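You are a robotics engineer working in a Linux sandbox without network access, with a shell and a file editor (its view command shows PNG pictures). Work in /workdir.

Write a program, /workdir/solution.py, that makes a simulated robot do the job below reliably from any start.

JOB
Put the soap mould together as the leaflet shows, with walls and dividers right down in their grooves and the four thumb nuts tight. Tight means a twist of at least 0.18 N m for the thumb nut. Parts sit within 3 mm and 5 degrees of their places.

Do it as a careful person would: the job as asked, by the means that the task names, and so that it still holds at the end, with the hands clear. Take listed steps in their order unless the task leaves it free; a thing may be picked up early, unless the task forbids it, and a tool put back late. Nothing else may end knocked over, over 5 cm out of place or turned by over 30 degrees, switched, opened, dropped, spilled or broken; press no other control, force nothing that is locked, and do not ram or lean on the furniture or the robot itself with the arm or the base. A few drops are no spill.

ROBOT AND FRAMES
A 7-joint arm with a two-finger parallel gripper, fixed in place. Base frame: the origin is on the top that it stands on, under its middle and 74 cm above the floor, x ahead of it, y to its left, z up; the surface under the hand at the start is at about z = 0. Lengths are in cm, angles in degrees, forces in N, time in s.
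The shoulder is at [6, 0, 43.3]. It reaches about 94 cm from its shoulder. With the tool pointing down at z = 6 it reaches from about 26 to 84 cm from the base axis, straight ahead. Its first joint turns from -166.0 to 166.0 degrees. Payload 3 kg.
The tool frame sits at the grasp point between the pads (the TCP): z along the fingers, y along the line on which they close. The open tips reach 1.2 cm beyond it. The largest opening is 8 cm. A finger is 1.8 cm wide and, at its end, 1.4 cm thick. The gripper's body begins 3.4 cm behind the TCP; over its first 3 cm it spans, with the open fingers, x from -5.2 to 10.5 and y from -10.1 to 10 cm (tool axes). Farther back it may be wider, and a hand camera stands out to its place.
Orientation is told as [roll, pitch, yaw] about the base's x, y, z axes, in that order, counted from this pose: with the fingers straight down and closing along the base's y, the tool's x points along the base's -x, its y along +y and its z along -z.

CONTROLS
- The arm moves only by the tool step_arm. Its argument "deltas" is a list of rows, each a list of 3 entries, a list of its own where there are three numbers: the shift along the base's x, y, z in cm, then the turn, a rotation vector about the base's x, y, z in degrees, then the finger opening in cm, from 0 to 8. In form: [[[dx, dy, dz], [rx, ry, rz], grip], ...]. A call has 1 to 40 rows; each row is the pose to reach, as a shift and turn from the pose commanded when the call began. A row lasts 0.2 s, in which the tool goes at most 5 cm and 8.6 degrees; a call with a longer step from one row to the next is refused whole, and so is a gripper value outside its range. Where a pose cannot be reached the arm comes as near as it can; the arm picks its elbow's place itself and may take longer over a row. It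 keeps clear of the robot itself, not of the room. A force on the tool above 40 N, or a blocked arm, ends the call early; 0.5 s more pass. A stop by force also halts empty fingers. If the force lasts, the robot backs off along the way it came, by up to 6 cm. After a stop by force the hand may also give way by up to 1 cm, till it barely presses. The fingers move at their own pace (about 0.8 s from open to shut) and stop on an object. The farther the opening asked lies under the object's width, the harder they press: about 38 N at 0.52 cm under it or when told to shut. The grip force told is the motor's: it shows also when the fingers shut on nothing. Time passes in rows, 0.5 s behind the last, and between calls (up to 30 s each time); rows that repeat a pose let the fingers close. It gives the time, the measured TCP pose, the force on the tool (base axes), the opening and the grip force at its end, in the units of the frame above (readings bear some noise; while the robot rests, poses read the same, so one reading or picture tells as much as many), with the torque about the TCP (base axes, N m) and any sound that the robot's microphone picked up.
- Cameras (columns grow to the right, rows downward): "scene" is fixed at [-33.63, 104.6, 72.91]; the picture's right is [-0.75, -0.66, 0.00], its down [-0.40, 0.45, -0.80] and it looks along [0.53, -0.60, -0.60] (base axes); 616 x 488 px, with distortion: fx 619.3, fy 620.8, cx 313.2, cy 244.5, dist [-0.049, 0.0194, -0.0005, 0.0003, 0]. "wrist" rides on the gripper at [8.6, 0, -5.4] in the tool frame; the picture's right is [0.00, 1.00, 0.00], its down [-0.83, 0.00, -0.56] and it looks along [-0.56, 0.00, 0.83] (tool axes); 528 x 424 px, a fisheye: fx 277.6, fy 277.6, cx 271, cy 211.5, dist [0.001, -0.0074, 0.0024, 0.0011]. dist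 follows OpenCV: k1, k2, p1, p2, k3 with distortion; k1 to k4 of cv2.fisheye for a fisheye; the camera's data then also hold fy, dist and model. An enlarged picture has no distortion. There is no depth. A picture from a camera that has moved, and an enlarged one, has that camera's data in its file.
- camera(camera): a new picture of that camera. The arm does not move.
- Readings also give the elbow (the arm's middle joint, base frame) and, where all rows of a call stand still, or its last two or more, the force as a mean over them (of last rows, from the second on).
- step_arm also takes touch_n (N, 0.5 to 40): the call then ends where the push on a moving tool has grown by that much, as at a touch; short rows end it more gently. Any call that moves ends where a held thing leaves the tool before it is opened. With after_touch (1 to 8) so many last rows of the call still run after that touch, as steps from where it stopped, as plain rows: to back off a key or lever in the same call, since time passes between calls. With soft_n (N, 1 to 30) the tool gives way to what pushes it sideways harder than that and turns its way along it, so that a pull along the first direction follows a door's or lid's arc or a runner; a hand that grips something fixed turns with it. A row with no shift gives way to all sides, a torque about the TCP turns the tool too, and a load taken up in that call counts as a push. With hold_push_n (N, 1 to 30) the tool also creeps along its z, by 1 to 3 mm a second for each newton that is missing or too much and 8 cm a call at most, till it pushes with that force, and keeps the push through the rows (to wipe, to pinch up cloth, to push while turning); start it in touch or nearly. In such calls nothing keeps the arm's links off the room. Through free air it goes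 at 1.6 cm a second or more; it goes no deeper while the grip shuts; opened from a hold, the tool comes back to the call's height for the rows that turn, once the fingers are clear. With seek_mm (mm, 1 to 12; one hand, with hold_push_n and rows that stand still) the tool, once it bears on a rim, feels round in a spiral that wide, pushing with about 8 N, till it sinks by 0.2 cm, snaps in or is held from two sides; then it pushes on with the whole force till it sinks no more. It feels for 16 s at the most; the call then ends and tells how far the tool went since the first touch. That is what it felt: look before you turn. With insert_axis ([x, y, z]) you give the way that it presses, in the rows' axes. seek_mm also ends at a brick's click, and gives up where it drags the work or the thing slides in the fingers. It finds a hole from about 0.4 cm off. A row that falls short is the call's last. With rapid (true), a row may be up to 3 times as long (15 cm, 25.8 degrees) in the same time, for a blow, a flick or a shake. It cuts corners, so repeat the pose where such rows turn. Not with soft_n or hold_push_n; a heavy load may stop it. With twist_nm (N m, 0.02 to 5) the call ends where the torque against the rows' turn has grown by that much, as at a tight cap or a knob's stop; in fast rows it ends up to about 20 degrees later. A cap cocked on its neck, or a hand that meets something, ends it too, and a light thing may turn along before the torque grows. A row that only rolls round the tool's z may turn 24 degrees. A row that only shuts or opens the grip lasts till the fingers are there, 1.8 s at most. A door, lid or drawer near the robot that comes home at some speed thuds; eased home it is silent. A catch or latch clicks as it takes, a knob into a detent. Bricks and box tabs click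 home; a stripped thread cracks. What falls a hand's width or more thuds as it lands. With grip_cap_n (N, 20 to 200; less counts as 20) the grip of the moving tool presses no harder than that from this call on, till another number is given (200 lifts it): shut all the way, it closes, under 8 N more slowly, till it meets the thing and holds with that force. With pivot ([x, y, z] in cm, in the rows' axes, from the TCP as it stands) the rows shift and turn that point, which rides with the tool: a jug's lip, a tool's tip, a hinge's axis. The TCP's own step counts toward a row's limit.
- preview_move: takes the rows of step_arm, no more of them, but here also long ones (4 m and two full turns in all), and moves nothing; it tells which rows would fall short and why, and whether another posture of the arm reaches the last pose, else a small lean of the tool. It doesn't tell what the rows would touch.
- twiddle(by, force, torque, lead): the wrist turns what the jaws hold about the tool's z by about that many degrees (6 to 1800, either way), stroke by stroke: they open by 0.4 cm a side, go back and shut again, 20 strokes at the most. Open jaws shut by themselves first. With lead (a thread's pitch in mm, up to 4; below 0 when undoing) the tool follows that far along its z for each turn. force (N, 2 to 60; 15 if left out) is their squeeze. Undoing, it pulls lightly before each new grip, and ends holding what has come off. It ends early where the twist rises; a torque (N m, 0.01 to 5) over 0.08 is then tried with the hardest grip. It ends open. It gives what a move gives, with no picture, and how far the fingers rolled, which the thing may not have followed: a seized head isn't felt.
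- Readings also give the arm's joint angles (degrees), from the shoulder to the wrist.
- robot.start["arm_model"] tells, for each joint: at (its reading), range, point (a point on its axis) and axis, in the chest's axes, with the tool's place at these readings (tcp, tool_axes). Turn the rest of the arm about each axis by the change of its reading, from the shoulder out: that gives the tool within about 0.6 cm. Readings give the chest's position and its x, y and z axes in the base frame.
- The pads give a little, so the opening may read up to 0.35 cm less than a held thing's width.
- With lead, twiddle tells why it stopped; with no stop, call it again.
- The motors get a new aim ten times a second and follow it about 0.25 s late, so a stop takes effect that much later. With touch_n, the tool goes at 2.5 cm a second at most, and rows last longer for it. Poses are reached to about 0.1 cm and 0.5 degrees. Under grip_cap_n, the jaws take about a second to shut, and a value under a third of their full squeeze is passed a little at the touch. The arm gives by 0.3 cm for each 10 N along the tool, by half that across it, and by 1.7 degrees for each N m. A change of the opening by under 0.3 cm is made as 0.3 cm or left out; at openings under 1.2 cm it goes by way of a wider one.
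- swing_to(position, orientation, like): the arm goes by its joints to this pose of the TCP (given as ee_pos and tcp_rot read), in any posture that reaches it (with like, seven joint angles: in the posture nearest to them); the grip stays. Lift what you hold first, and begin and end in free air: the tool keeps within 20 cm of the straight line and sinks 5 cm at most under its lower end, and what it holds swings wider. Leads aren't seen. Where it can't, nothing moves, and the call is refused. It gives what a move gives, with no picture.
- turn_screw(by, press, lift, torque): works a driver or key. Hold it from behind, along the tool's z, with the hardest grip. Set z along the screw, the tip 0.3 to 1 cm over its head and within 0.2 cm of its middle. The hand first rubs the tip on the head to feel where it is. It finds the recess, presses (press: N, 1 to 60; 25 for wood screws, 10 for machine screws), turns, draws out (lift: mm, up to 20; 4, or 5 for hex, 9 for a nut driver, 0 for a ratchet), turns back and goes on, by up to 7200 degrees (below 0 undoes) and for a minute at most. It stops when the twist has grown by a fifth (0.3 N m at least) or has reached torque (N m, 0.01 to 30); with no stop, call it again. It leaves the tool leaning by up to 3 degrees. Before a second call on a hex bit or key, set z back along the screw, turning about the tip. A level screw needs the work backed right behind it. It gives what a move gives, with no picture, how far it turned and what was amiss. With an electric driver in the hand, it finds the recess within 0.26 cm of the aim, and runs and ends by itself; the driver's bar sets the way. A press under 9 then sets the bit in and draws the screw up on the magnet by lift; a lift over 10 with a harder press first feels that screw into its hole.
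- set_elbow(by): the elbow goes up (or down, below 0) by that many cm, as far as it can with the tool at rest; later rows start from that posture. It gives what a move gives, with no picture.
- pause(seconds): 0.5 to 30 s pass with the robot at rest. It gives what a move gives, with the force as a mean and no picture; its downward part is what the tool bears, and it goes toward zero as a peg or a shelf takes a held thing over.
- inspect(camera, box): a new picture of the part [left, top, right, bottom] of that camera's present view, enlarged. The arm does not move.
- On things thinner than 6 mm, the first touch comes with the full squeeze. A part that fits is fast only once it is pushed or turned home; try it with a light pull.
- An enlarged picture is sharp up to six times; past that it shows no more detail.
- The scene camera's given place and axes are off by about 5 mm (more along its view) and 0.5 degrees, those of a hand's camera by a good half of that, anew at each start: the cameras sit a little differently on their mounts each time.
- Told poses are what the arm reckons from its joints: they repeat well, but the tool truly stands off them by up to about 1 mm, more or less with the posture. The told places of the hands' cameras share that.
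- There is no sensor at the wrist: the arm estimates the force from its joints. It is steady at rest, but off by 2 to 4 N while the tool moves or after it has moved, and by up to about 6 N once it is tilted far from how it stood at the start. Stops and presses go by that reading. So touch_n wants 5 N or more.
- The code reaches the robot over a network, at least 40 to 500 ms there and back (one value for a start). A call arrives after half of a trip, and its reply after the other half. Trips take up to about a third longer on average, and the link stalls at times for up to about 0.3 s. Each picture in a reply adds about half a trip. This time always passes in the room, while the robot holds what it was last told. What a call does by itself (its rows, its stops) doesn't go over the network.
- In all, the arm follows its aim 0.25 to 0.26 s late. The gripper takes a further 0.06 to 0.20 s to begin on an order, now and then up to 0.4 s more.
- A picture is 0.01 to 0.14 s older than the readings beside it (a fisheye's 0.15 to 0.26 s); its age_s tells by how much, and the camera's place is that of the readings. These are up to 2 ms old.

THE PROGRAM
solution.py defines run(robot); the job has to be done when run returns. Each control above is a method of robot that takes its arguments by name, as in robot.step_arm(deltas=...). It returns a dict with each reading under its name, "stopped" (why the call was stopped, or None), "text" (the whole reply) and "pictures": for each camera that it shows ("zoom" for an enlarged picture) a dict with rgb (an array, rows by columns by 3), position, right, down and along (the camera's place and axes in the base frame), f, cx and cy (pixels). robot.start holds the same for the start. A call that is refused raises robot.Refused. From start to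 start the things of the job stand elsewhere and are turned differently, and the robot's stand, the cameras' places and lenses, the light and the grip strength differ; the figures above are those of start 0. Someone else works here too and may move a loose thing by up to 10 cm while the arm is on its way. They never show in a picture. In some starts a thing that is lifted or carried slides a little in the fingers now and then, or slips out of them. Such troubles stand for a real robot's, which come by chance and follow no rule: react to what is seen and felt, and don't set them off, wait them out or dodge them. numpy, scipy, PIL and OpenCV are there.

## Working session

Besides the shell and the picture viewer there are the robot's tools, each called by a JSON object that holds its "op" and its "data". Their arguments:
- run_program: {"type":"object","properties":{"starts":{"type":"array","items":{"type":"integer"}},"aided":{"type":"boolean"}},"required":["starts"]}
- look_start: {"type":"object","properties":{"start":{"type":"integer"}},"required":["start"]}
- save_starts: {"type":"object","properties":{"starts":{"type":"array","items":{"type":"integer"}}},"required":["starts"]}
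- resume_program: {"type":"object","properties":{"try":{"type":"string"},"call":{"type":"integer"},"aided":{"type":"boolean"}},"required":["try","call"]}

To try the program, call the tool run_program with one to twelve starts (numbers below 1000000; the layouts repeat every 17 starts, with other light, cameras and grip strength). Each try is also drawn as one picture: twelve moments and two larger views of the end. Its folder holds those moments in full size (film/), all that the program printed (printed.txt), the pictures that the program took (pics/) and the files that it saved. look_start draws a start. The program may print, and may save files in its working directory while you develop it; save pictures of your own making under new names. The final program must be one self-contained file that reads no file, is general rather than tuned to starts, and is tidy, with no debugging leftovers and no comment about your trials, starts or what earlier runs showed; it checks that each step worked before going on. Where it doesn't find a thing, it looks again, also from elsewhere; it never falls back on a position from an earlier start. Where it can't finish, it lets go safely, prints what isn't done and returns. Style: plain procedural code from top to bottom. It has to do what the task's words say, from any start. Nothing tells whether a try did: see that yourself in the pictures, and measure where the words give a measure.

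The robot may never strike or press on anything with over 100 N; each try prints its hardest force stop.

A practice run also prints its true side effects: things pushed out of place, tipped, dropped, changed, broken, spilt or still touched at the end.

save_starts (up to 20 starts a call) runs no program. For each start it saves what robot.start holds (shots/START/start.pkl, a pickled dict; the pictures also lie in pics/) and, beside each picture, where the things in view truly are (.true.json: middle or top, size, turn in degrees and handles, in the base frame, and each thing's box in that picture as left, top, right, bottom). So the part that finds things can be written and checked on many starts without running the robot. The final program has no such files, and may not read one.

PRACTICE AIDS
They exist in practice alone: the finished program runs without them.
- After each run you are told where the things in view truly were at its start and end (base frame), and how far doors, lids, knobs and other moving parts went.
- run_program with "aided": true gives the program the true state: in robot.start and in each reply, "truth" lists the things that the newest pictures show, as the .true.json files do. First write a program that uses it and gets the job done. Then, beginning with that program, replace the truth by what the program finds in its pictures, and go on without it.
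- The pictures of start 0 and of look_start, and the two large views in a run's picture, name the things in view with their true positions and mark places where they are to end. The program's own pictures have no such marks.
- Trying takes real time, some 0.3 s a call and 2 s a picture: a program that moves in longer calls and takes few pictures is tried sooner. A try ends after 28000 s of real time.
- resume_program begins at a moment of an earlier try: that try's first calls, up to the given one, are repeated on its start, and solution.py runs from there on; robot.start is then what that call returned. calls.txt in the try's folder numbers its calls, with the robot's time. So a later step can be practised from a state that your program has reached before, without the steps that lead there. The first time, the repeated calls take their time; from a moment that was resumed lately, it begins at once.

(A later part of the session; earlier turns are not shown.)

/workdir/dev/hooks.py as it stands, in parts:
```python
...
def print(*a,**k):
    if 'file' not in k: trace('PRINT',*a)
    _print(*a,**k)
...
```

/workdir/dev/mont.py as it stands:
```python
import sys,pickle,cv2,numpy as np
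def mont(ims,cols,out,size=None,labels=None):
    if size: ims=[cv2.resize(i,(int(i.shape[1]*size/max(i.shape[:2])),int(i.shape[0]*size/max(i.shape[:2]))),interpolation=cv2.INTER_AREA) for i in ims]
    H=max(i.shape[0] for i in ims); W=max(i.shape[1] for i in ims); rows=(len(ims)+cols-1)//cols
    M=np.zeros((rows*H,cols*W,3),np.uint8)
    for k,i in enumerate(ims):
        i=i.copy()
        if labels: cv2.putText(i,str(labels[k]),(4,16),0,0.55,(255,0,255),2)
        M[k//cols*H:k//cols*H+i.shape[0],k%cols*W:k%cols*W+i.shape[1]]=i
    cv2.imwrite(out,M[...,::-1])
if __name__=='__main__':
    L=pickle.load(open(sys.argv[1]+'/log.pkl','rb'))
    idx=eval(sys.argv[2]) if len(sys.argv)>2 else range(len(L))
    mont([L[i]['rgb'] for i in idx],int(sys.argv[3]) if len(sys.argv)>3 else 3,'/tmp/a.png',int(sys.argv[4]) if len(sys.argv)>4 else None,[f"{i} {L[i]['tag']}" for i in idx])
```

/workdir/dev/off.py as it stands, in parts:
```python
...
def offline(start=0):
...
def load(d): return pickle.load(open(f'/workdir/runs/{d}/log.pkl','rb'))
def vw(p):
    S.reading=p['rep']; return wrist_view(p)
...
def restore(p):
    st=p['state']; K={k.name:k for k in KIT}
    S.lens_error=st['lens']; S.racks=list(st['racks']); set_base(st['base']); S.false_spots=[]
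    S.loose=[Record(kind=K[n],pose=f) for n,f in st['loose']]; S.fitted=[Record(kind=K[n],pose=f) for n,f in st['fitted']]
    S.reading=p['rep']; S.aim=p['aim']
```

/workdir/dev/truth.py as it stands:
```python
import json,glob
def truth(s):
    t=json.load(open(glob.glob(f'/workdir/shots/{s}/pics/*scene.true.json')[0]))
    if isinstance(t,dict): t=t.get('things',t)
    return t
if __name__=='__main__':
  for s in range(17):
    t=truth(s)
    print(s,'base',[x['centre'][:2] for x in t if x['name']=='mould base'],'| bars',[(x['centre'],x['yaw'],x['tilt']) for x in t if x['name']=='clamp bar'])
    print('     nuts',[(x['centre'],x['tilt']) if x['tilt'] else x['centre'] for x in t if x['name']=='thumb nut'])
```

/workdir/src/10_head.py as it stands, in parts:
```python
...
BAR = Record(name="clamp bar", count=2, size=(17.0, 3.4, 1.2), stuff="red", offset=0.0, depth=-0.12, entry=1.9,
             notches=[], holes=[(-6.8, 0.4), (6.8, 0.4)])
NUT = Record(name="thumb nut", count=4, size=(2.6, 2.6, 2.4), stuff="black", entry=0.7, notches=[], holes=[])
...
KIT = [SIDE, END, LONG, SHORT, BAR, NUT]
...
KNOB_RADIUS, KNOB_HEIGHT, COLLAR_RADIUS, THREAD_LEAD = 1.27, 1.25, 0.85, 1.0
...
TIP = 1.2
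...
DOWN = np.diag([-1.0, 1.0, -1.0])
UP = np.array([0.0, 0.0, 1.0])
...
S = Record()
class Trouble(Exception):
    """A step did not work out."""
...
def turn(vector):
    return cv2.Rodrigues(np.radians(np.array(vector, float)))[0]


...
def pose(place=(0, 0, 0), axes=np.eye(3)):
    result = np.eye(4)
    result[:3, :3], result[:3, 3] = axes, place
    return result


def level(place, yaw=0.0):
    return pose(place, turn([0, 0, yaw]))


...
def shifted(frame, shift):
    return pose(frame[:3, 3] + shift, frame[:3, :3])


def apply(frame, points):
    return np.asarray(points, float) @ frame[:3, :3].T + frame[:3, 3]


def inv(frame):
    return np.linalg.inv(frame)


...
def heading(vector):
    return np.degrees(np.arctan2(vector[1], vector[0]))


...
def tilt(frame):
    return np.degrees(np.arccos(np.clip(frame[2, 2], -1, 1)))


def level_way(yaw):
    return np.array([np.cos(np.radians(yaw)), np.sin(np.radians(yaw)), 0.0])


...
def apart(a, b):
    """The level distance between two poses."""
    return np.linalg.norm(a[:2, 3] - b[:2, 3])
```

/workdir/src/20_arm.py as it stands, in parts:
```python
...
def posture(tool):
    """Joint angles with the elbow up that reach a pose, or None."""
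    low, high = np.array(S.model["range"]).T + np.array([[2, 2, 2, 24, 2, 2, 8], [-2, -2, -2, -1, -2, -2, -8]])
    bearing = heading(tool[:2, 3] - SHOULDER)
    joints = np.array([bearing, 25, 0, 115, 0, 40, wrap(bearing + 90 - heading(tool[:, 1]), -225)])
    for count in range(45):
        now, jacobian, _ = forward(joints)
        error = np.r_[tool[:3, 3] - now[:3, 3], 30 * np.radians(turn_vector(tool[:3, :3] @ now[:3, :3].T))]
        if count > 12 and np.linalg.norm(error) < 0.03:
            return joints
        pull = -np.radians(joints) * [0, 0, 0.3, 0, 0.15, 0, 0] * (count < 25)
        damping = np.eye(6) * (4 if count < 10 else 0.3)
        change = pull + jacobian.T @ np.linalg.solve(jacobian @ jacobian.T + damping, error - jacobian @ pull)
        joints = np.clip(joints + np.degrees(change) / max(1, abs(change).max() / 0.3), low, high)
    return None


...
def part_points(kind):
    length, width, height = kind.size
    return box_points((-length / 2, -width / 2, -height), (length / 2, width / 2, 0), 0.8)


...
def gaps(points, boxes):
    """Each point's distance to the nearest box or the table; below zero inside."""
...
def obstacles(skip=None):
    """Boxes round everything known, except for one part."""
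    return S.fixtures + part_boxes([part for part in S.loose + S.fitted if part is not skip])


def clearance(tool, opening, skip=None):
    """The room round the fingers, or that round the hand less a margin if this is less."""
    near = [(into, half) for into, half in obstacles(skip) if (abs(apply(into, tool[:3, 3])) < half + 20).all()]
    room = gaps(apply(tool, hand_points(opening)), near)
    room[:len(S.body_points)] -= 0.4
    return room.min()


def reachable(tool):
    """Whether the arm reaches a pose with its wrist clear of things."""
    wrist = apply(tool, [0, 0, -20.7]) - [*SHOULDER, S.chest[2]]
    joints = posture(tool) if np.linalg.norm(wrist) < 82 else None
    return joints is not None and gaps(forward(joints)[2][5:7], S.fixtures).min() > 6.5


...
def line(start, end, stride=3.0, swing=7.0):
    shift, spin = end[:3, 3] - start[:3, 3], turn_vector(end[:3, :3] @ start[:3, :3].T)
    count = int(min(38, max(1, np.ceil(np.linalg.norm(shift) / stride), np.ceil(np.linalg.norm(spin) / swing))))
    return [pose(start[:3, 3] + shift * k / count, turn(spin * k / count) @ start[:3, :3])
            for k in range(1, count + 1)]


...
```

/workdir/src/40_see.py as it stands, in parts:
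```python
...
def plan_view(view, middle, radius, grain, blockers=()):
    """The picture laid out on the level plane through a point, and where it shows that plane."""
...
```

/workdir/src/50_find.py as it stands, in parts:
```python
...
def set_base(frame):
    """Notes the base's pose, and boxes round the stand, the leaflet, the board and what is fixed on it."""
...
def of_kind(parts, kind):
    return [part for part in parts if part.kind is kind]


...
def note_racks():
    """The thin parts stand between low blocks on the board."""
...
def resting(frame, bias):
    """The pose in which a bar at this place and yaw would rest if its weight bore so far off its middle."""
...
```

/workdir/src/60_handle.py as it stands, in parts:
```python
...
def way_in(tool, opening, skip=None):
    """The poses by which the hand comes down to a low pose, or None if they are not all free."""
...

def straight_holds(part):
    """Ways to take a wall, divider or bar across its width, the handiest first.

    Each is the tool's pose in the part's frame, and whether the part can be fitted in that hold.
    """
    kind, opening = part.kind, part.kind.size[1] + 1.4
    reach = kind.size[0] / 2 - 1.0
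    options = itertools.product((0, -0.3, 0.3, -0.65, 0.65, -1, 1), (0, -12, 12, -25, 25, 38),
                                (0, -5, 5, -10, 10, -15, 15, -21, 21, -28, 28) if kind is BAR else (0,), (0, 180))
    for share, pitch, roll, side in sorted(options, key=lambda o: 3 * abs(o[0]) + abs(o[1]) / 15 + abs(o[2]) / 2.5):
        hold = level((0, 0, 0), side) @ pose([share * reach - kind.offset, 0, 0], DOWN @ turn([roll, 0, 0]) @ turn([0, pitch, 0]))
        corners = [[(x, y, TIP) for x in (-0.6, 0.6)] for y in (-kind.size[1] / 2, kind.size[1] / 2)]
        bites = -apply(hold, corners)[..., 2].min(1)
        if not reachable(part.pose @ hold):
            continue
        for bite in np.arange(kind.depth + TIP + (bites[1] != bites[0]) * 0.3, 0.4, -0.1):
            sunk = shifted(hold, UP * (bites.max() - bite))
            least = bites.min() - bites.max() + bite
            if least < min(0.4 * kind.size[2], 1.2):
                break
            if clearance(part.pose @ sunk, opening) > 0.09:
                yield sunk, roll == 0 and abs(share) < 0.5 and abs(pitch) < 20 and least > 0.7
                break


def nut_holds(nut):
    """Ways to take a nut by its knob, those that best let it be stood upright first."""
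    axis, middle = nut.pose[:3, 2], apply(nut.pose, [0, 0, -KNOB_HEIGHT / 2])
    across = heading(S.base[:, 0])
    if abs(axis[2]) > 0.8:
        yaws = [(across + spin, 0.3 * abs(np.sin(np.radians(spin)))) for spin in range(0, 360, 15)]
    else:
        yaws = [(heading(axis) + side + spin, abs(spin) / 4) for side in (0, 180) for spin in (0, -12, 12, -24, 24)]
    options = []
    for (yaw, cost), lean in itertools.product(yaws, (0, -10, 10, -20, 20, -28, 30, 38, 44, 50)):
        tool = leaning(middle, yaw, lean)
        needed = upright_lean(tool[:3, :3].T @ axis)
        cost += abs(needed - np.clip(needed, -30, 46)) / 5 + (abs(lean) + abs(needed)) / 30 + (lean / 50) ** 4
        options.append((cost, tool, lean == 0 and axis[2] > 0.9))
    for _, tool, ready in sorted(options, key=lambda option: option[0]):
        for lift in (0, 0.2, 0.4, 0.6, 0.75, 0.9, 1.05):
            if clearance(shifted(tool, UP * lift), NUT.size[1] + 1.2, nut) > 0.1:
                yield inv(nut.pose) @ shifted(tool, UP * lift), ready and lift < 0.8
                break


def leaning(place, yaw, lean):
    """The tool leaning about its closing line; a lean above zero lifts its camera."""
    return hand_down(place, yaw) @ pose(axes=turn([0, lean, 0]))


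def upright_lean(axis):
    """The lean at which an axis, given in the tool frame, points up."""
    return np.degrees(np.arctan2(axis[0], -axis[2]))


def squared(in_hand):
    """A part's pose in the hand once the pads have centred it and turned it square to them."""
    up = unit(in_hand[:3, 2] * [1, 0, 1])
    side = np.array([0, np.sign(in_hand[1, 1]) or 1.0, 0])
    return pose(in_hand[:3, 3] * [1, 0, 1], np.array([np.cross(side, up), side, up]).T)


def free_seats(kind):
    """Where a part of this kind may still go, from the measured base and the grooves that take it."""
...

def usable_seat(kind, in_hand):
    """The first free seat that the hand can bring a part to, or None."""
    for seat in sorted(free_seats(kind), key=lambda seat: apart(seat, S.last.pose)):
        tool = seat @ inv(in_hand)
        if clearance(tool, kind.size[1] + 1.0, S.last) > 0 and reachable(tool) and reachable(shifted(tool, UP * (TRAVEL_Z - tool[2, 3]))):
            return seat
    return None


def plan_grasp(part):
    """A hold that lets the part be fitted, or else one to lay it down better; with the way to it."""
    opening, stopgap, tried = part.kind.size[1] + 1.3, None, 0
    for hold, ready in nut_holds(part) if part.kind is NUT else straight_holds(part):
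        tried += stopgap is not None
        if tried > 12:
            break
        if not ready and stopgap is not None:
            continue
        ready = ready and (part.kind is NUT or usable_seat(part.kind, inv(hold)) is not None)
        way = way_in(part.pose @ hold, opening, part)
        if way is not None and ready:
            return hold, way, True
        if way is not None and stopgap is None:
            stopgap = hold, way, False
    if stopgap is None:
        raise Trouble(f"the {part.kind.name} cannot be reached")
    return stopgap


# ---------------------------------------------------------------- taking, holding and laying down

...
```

```bash
cd /workdir && python3 - <<'E'
p='src/20_arm.py'; s=open(p).read()
s=s.replace("np.array([[2, 2, 2, 24, 2, 2, 8], [-2, -2, -2, -1, -2, -2, -8]])","np.array([[2, 2, 144, 24, 2, 2, 8], [-2, -2, -144, -1, -2, -2, -8]])")
open(p,'w').write(s)
E
cat > dev/scene.py <<'E'
from truth import truth
def scene(s,stage):
    """stage: 'bars' (walls fitted), 'nuts' (all but nuts fitted), 'start'"""
    offline(s); T=truth(s); S.racks=[]; S.false_spots=[]; S.loose=[]; S.fitted=[]; S.way_out=[]
    sw=[np.array(x['centre']) for x in T if x['name']=='end wall']; c=(sw[0]+sw[1])/2
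    set_base(level([c[0],c[1],3.2],0 if s%17==6 else -90))
    K={k.name:k for k in KIT}
    for x in T:
        k=K.get(x['name']); c=np.array(x['centre'])
        if k is None: continue
        if k is BAR:
            f=min((resting(level(c+[0,0,.6],x['yaw']+90),b*S.base[:3,0]) for b in (0,-.8,.8)),key=lambda f:abs(tilt(f)-x['tilt']))
        elif k is NUT:
            yaw={6:-90,10:165,15:-165}.get(s,0)
            f=level(c,yaw)@pose(axes=turn([0,x['tilt'] if x['tilt']>10 else 0,0]))@pose([0,0,1.2])
        else: f=level(c+[0,0,k.size[2]/2],x['yaw'])
        S.loose.append(Record(kind=k,pose=f))
    note_racks()
    for k in KIT[:{'start':0,'bars':4,'nuts':5}[stage]]:
        S.loose=[p for p in S.loose if p.kind is not k]
        for _ in range(k.count): S.fitted.append(Record(kind=k,pose=free_seats(k)[0]))
def trace(*a): pass
def eul(f): return Rotation.from_matrix(f[:3,:3]@DOWN).as_euler('xyz',degrees=True).round()
E
cat > dev/p1.py <<'E'
exec(open('dev/off.py').read()); exec(open('dev/scene.py').read())
for s in eval(sys.argv[1]):
    scene(s,'bars')
    for b in of_kind(S.loose,BAR):
        S.last=b; t=time.time()
        try:
            h,w,r=plan_grasp(b); print(s,b.pose[:3,3].round(1),f'tilt{tilt(b.pose):.0f}',h[:3,3].round(1),eul(h),r,'J4',posture(b.pose@h)[3].round(),f'{time.time()-t:.0f}s')
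        except Trouble as e: print(s,b.pose[:3,3],e,f'{time.time()-t:.0f}s')
E
(python3 dev/p1.py "range(0,9)" > /tmp/a.txt &  python3 dev/p1.py "range(9,17)" > /tmp/b.txt; wait); cat /tmp/a.txt /tmp/b.txt
```

```text
0 [29.3 78.   2.4] tilt0 [0.  0.  0.4] [  0. -25.   0.] False J4 34.0 1s
0 [39.  -2.9  2. ] tilt6 [0.  0.  0.1] [0. 0. 0.] True J4 155.0 0s
1 [37.1 69.4  2.4] tilt0 [0.  0.  0.1] [0. 0. 0.] True J4 52.0 0s
1 [27.5 -8.2  2.4] tilt0 [0.  0.  0.3] [ 0. 12.  0.] True J4 167.0 0s
2 [29.  76.2  2.4] tilt0 [-4.9  0.   0.5] [5. 0. 0.] False J4 43.0 4s
2 [37.7 -4.5  1.2] tilt0 [0.  0.  0.1] [0. 0. 0.] True J4 156.0 0s
3 [31.7 76.8  2.2] tilt14 [-4.9  0.   0.2] [  0.  38. 180.] False J4 43.0 1s
3 [39.8 -1.4  2.4] tilt0 [0.  0.  0.1] [0. 0. 0.] True J4 155.0 0s
4 [32.9 75.4  2.4] the clamp bar cannot be reached 8s
4 [34.4  -5.68  1.78] the clamp bar cannot be reached 24s
5 [36.5 77.5  2.4] the clamp bar cannot be reached 3s
5 [36.2 -0.8  2. ] tilt13 [0.  0.  0.2] [0. 0. 0.] True J4 159.0 0s
6 [ 0.2 40.2  2.4] tilt0 [0.  0.  0.1] [0. 0. 0.] True J4 145.0 0s
6 [82.1 33.1  2.1] tilt6 [0.  0.  0.2] [  0.  38. 180.] False J4 51.0 1s
7 [36.5 77.5  2.4] the clamp bar cannot be reached 4s
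7 [37.9 -0.3  2.1] tilt18 [0.  0.  0.5] [ 0. 12.  0.] True J4 151.0 0s
8 [39.  77.1  2.3] tilt7 [-2.2  0.   0.3] [  0. -25.   0.] False J4 43.0 1s
8 [31.7 -9.8  1.2] tilt0 [0.  0.  0.1] [0. 0. 0.] True J4 162.0 0s
9 [36.5 77.5  2.4] the clamp bar cannot be reached 6s
9 [36.1 -5.1  1.9] tilt5 [0.  0.  0.1] [0. 0. 0.] True J4 158.0 0s
10 [34.  75.3  2.4] the clamp bar cannot be reached 8s
10 [33.2 -6.6  2.1] tilt6 [0.  0.  0.1] [0. 0. 0.] True J4 162.0 0s
11 [28.  76.4  2.3] tilt9 [2.2 0.  0.2] [ 0. 38.  0.] False J4 42.0 1s
11 [37.3 -9.4  1.9] tilt5 [0.  0.  0.1] [0. 0. 0.] True J4 155.0 0s
12 [36.5 72.5  2.4] tilt0 [0.  0.  0.3] [  0. -12.   0.] True J4 40.0 0s
12 [39.6 -8.4  1.9] tilt7 [0.  0.  0.1] [0. 0. 0.] True J4 152.0 0s
13 [37.  77.1  2.2] tilt13 [7.5 0.  0.2] [ 0. 38.  0.] False J4 46.0 1s
13 [35.2 -6.5  2.1] tilt6 [0.  0.  0.1] [0. 0. 0.] True J4 159.0 0s
14 [34.3 75.8  2.4] tilt0 [-2.2  0.   0.3] [  0. -12.   0.] True J4 54.0 0s
14 [34.3 -3.8  2.4] tilt0 [0.  0.  0.1] [0. 0. 0.] True J4 162.0 0s
15 [28.9 78.8  2.4] the clamp bar cannot be reached 7s
15 [32.7 -4.5  1.8] tilt5 [0.  0.  0.1] [0. 0. 0.] True J4 163.0 0s
16 [27.6 79.5  2.4] the clamp bar cannot be reached 6s
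16 [32.   1.6  2.4] tilt0 [0.  0.  0.1] [0. 0. 0.] True J4 165.0 0s
```

```bash
cd /workdir && python3 - <<'E'
p='src/60_handle.py'; s=open(p).read()
a=s.index("def straight_holds"); b=s.index("def nut_holds")
s=s[:a]+'''def straight_holds(part):
    """Ways to take a wall, divider or bar across its width, the handiest first.

    Each is the tool's pose, the opening and whether the part can be fitted in that hold. A bar may be
    taken askew, so that the shutting fingers swing it into line.
    """
    kind, (length, width, height) = part.kind, part.kind.size
    rolls, skews = ((0, -5, 5, -10, 10, -14, 14, -20, 20), (0, -12, 12, -20, 20, -28, 28)) if kind is BAR else ((0,), (0,))
    options = itertools.product((0, -0.3, 0.3, -0.6, 0.6, -0.9, 0.9), (0, -12, 12, -25, 25, 38), rolls, skews, (0, 180))
    options = [(3 * abs(share) + abs(pitch) / 15 + abs(roll) / 3 + abs(skew) / 9, share, pitch, roll, skew, side)
               for share, pitch, roll, skew, side in options if not (roll and skew) and (pitch or not skew)]
    corners = [[(x, y, TIP) for x in (-0.6, 0.6)] for y in (-width / 2, width / 2)]
    for _, share, pitch, roll, skew, side in sorted(options):
        hold = level((0, 0, 0), side) @ level((share * (length / 2 - 1) - kind.offset, 0, 0), skew)
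        hold = hold @ pose(axes=DOWN @ turn([roll, 0, 0]) @ turn([0, pitch, 0]))
        opening = width + 1.1 + abs(skew) / 18
        bites = -apply(hold, corners)[..., 2].min(1)
        if not reachable(part.pose @ hold):
            continue
        for bite in np.arange(kind.depth + TIP, min(0.3 * height, 1.2), -0.08):
            tool = part.pose @ shifted(hold, UP * (bites.min() - bite))
            if clearance(tool, opening) > 0.08:
                swung = apply(tool @ squared(inv(tool) @ part.pose), part_points(kind) * [1, 1, 0.6])
                if not skew or gaps(swung, obstacles(part)).min() > 0.1:
                    yield tool, opening, abs(roll) + abs(skew) == 0 and abs(share) < 0.5 and abs(pitch) < 20 and bite > 0.7
                break


'''+s[b:]
s=s.replace('''            if clearance(shifted(tool, UP * lift), NUT.size[1] + 1.2, nut) > 0.1:
                yield inv(nut.pose) @ shifted(tool, UP * lift), ready and lift < 0.8''','''            if clearance(shifted(tool, UP * lift), opening, nut) > 0.1:
                yield shifted(tool, UP * lift), opening, ready and lift < 0.8''')
s=s.replace('''    across = heading(S.base[:, 0])
''','''    across, opening = heading(S.base[:, 0]), NUT.size[1] + 1.1
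''')
s=s.replace('''    return pose(in_hand[:3, 3] * [1, 0, 1], np.array([np.cross(side, up), side, up]).T)''','''    return pose(axes=np.array([np.cross(side, up), side, up]).T) @ pose(inv(in_hand)[:3, 3] * [-1, 0, -1])''')
a=s.index("def plan_grasp"); b=s.index("# ---------------------------------------------------------------- taking")
s=s[:a]+'''def plan_grasp(part):
    """A grasp that lets the part be fitted, or else one to lay it down better."""
    stopgap, tried = None, 0
    for tool, opening, ready in nut_holds(part) if part.kind is NUT else straight_holds(part):
        tried += stopgap is not None
        if tried > 12:
            break
        if not ready and stopgap is not None:
            continue
        ready = ready and (part.kind is NUT or usable_seat(part, inv(tool) @ part.pose) is not None)
        grasp = Record(hold=inv(part.pose) @ tool, opening=opening, ready=ready, way=way_in(tool, opening, part))
        if grasp.way is not None and ready:
            return grasp
        if grasp.way is not None and stopgap is None:
            stopgap = grasp
    if stopgap is None:
        raise Trouble(f"the {part.kind.name} cannot be reached")
    return stopgap


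'''+s[b:]
a=s.index("def usable_seat"); b=s.index("def plan_grasp")
s=s[:a]+'''def usable_seat(part, in_hand):
    """The nearest free seat that the hand can bring a part to, or None."""
    for seat in sorted(free_seats(part.kind), key=lambda seat: apart(seat, part.pose)):
        tool = seat @ inv(in_hand)
        if (clearance(tool, part.kind.size[1] + 1.0, part) > 0 and reachable(tool)
                and reachable(shifted(tool, UP * (part.kind.entry + 1.5)))):
            return seat
    return None


'''+s[b:]
open(p,'w').write(s)
E
cat > dev/p1.py <<'E'
exec(open('dev/off.py').read()); exec(open('dev/scene.py').read())
kind=eval(sys.argv[2])
for s in eval(sys.argv[1]):
    scene(s,'bars' if kind is BAR else 'nuts')
    for b in of_kind(S.loose,kind):
        t=time.time()
        try:
            g=plan_grasp(b); h=g.hold; T=b.pose@h
            if kind is BAR:
                if not g.ready: print(s,b.pose[:3,3].round(1),f'tilt{tilt(b.pose):.0f}',h[:3,3].round(1),eul(h),g.ready,'J',posture(T).round(),f'{time.time()-t:.0f}s')
            elif not g.ready: print(s,b.pose[:3,3].round(1),f'tilt{tilt(b.pose):.0f}',(T[:3,3]-apply(b.pose,[0,0,-.625])).round(1),'yaw',round(heading(T[:,1])-90),'lean',round(upright_lean(T[2,:3])),'need',round(upright_lean(inv(h)[:3,2])),'J',posture(T).round(),f'{time.time()-t:.0f}s')
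        except Trouble as e: print(s,b.pose[:3,3],e,f'{time.time()-t:.0f}s')
E
(python3 dev/p1.py "range(0,17)" BAR > /tmp/a.txt &  python3 dev/p1.py "range(0,17)" NUT > /tmp/b.txt; wait); cat /tmp/a.txt /tmp/b.txt | sed 's/  */ /g'
```

```text
0 [29.3 78. 2.4] tilt0 [0. 0. 0.4] [ -0. -25. -0.] False J [ 80. 90. -11. 35. -15. 44. 71.] 1s
2 [29. 76.2 2.4] tilt0 [-4.5 -0. 0.4] [5. 0. 0.] False J [76. 84. 0. 42. 1. 49. 81.] 6s
3 [31.7 76.8 2.2] tilt14 [0. 0. 0.2] [ 0. 38. -168.] False J [ 81. 91. -15. 34. -22. 45. -117.] 2s
4 [32.9 75.4 2.4] tilt0 [-0. 0. 0.4] [ 0. -25. 160.] False J [ 62. 89. 11. 36. 17. 49. -84.] 9s
4 [34.4 -5.7 1.8] tilt24 [ 0. -0. 0.4] [-10. 0. 0.] False J [-42. 43. 18. 159. -0. -14. -28.] 17s
5 [36.5 77.5 2.4] tilt0 [-2.2 0. 0.4] [ 0. 38. -160.] False J [ 81. 91. -19. 37. -26. 37. -97.] 8s
6 [82.1 33.1 2.1] tilt6 [0. 0. 0.2] [ 0. 38. 180.] False J [ 21. 86. 4. 51. 3. 11. -186.] 1s
7 [36.5 77.5 2.4] tilt0 [-2.2 0. 0.4] [ 0. 38. -160.] False J [ 81. 91. -19. 37. -26. 37. -97.] 8s
8 [39. 77.1 2.3] tilt7 [-2.2 0. 0.3] [ 0. -25. 0.] False J [ 64. 86. 4. 43. 4. 35. -26.] 2s
9 [36.5 77.5 2.4] tilt0 [-2.2 0. 0.4] [ 0. 38. -160.] False J [ 81. 91. -19. 37. -26. 37. -97.] 8s
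10 [34. 75.3 2.4] tilt0 [-0. 0. 0.4] [ -0. -25. 28.] False J [ 78. 86. -12. 43. -16. 43. 77.] 8s
11 [28. 76.4 2.3] tilt9 [0. 0. 0.3] [ -0. -25. 168.] False J [ 68. 88. 8. 35. 12. 51. -62.] 1s
13 [37. 77.1 2.2] tilt13 [ 6.7 -0. 0.2] [-0. 38. -0.] False J [ 85. 86. -17. 43. -25. 49. -103.] 2s
15 [28.9 78.8 2.4] the clamp bar cannot be reached 5s
16 [27.6 79.5 2.4] tilt0 [0. 0. 0.4] [ -0. 38. -152.] False J [ 86. 90. -19. 40. -26. 34. -97.] 7s
1 [ 9.9 22.3 2.4] tilt0 [0. 0. 0.] yaw 90 lean 38 need 38 J [ 86. 39. -3. 150. -5. 29. -2.] 6s
2 [11.1 27.4 2.4] tilt0 [0. 0. 0.] yaw -90 lean -10 need -10 J [ 83. 39. -2. 158. -0. -7. -188.] 2s
3 [19. 43.7 3.6] tilt0 [0. 0. 1.] yaw -225 lean 44 need 44 J [ 98. 48. -14. 117. -28. 51. -24.] 6s
3 [19. 39.5 3.6] tilt0 [0. 0. 0.9] yaw -225 lean 50 need 50 J [100. 48. -15. 121. -31. 53. -20.] 6s
4 [19. 25.5 3.6] tilt0 [0. 0. 0.2] yaw 15 lean 10 need 10 J [ 45. 37. 11. 160. 1. -9. 38.] 5s
5 [11.8 26.7 2.4] tilt0 [0. 0. 0.9] yaw -90 lean -10 need -10 J [ 83. 37. -3. 160. -1. -7. -189.] 2s
6 [46.9 12. 1.3] tilt90 [0. 0. 0.4] yaw -78 lean 50 need -40 J [-19. 50. 20. 127. 61. 38. 15.] 1s
8 [14. 25.6 2.4] tilt0 [0. 0. 1.1] yaw -90 lean -20 need -20 J [ 83. 35. -7. 156. -5. 8. -188.] 3s
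10 [12.61 28.69 1.61] the thumb nut cannot be reached 3s
11 [19. 25.5 3.6] tilt0 [0. 0. 0.2] yaw 15 lean 10 need 10 J [ 45. 37. 11. 160. 1. -9. 38.] 5s
13 [19. 39.5 3.6] tilt0 [0. 0. 0.] yaw -210 lean 10 need 10 J [ 91. 41. -14. 142. -6. 2. -65.] 6s
13 [15.7 26.8 3.6] tilt0 [0. 0. 0.] yaw -75 lean -10 need -10 J [ 83. 37. -10. 159. -9. -7. -201.] 3s
14 [ 9.4 52.6 0. ] tilt180 [0. 0. 1.] yaw 90 lean 50 need -130 J [88. 70. -1. 72. -2. 89. -2.] 1s
14 [17.1 23.2 3.6] tilt0 [0. 0. 0.2] yaw 45 lean 30 need 30 J [ 53. 35. 7. 153. 9. 22. 5.] 5s
15 [12.5 44.8 1.6] tilt71 [0. 0. 1.] yaw 15 lean -10 need 61 J [100. 44. -14. 138. -3. -4. 78.] 1s
16 [11.6 26.8 2.4] tilt0 [0. 0. 0.] yaw -90 lean -10 need -10 J [ 83. 39. -3. 159. -0. -8. -189.] 2s
```

```bash
cd /workdir && python3 - <<'E'
p='src/60_handle.py'; s=open(p).read()
a=s.index("def nut_holds"); b=s.index("def leaning")
s=s[:a]+'''def nut_holds(nut):
    """Ways to take a nut by its knob, those that best let it be stood upright first."""
    axis, middle = nut.pose[:3, 2], apply(nut.pose, [0, 0, -KNOB_HEIGHT / 2])
    standing, opening = abs(axis[2]) > 0.8, NUT.size[1] + 1.0
    if standing:
        yaws = [(heading(S.base[:, 0]) + spin, 0.3 * abs(np.sin(np.radians(spin)))) for spin in range(0, 360, 15)]
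    else:
        yaws = [(heading(axis) + side + spin, abs(spin) / 5) for side in (0, 180) for spin in range(-40, 41, 8)]
    spots = sorted((4 * lift ** 2 + 3 * abs(aside), lift, aside) for lift in (0, 0.3, 0.55, 0.8 * standing)
                   for aside in (0, -0.3, 0.3))
    for leans in ((0,), range(-32, 51, 8)) if axis[2] > 0.8 else (range(-32, 51, 8),):
        options = []
        for (yaw, cost), lean in itertools.product(yaws, leans):
            tool = leaning(middle, yaw, lean)
            needed = upright_lean(tool[:3, :3].T @ axis)
            cost += abs(needed - np.clip(needed, -30, 46)) / 7 + (abs(lean) + abs(needed)) / 30 + (lean / 50) ** 4
            if clearance(shifted(tool, UP * spots[-1][1]), opening, nut) < -0.3:
                continue
            for more, lift, aside in spots:
                moved = shifted(tool, UP * lift + aside * level_way(yaw))
                if clearance(moved, opening, nut) > 0.1:
                    options.append((cost + more, moved, lean == 0 and axis[2] > 0.9))
                    break
        for _, tool, ready in sorted(options, key=lambda option: option[0]):
            if reachable(tool):
                yield tool, opening, ready


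'''+s[b:]
s=s.replace("(0, -12, 12, -20, 20, -28, 28))","(0, -12, 12, -20, 20, -28, 28, -36, 36))")
open(p,'w').write(s)
E
cat > /tmp/m.py <<'E'
exec(open('dev/off.py').read()); exec(open('dev/scene.py').read())
scene(10,'nuts'); n=of_kind(S.loose,NUT)[3]; mid=apply(n.pose,[0,0,-.625]); print(mid)
for yaw in (-15,1,9,25):
    print(yaw,[(lean,round(clearance(leaning(mid+UP*.3,yaw,lean),3.6,n),1),reachable(leaning(mid,yaw,lean))) for lean in (16,24,32,40,48)])
scene(15,'bars'); b=of_kind(S.loose,BAR)[0]
for x in (0,2.2,4.5,6.7):
  for skew in (-20,-28,-36):
    h=level((x,0,.4),skew)@pose(axes=DOWN@turn([0,-38,0])); T=b.pose@h; h2=level((x,0,.4),skew+180)@pose(axes=DOWN@turn([0,38,0])); T2=b.pose@h2
    sw=apply(T @ squared(inv(T) @ b.pose), part_points(BAR) * [1, 1, 0.6])
    print(x,skew,T[:3,2].round(2),reachable(T),round(clearance(T,6),2),reachable(T2),round(clearance(T2,6),2),round(gaps(sw,obstacles(b)).min(),2))
E
python3 /tmp/m.py
```

```text
[13.18 28.54  1.4 ]
-15 [(16, -2.1, True), (24, -2.0, False), (32, -2.1, False), (40, -1.9, False), (48, -1.1, False)]
1 [(16, -1.7, True), (24, -1.7, False), (32, -0.8, False), (40, -0.9, False), (48, -0.8, False)]
9 [(16, -1.4, True), (24, -0.5, False), (32, -0.5, False), (40, -1.0, False), (48, -1.1, True)]
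25 [(16, -0.2, True), (24, -0.0, True), (32, -0.1, True), (40, -0.1, True), (48, -0.7, True)]
0 -20 [ 0.4  -0.46 -0.79] False 0.1 False 0.1 -0.48
0 -28 [ 0.34 -0.52 -0.79] False 0.1 False 0.1 -0.48
0 -36 [ 0.26 -0.56 -0.79] False 0.01 False 0.01 -0.48
2.2 -20 [ 0.4  -0.46 -0.79] False 0.08 False 0.1 -0.48
2.2 -28 [ 0.34 -0.52 -0.79] False 0.1 False 0.1 -0.48
2.2 -36 [ 0.26 -0.56 -0.79] False 0.01 False 0.01 -0.48
4.5 -20 [ 0.4  -0.46 -0.79] False 0.01 False 0.01 -0.32
4.5 -28 [ 0.34 -0.52 -0.79] False 0.1 False 0.1 -0.46
4.5 -36 [ 0.26 -0.56 -0.79] False 0.01 False 0.01 -0.48
6.7 -20 [ 0.4  -0.46 -0.79] False -0.47 False -0.47 0.28
6.7 -28 [ 0.34 -0.52 -0.79] False -0.36 False -0.36 0.32
6.7 -36 [ 0.26 -0.56 -0.79] False 0.01 False 0.01 0.4
```

```bash
cd /workdir && cat > /tmp/m.py <<'E'
exec(open('dev/off.py').read())
offline(0); L=load('018_start14'); ims=[]
c=[i for i,p in enumerate(L) if p['tag']=='measure_bar']
for i,mid in ((c[0],(34.5,64,2.4)),(c[1],(34.5,64,2.4)),(c[2],(34.5,8,2.4)),(c[3],(34.5,8,2.4))):
    restore(L[i]); v=vw(L[i])
    f,_,pts=plan_view(v,np.array(mid),12,0.05); f=(255*(f/255)**.6).astype(np.uint8)
    for k in range(0,481,40): 
        f[k,::3]=(0,255,255); f[::3,k]=(0,255,255)
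    ims.append(f)
mont(ims,2,'/tmp/a.png',None,c[:4])
E
python3 /tmp/m.py
```

```text
(no output)
```

View /tmp/a.png

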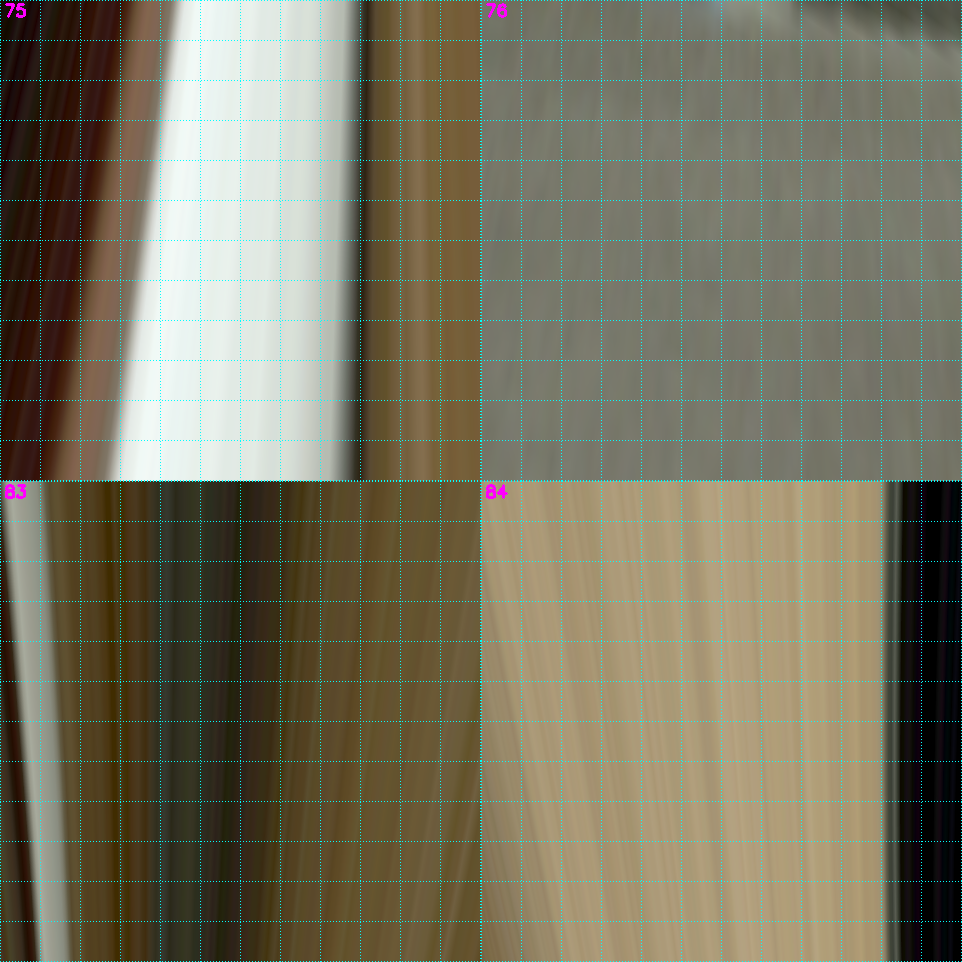

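```bash
cd /workdir && sed -i 's/((c\[0\],(34.5,64,2.4)),(c\[1\],(34.5,64,2.4)),(c\[2\],(34.5,8,2.4)),(c\[3\],(34.5,8,2.4)))/((c[2],(34.5,64.5,2.4)),(c[3],(34.5,64.5,2.4)),(c[0],(34.5,7.5,2.4)),(c[1],(34.5,7.5,2.4)))/' /tmp/m.py && python3 /tmp/m.py
```

```text
(no output)
```

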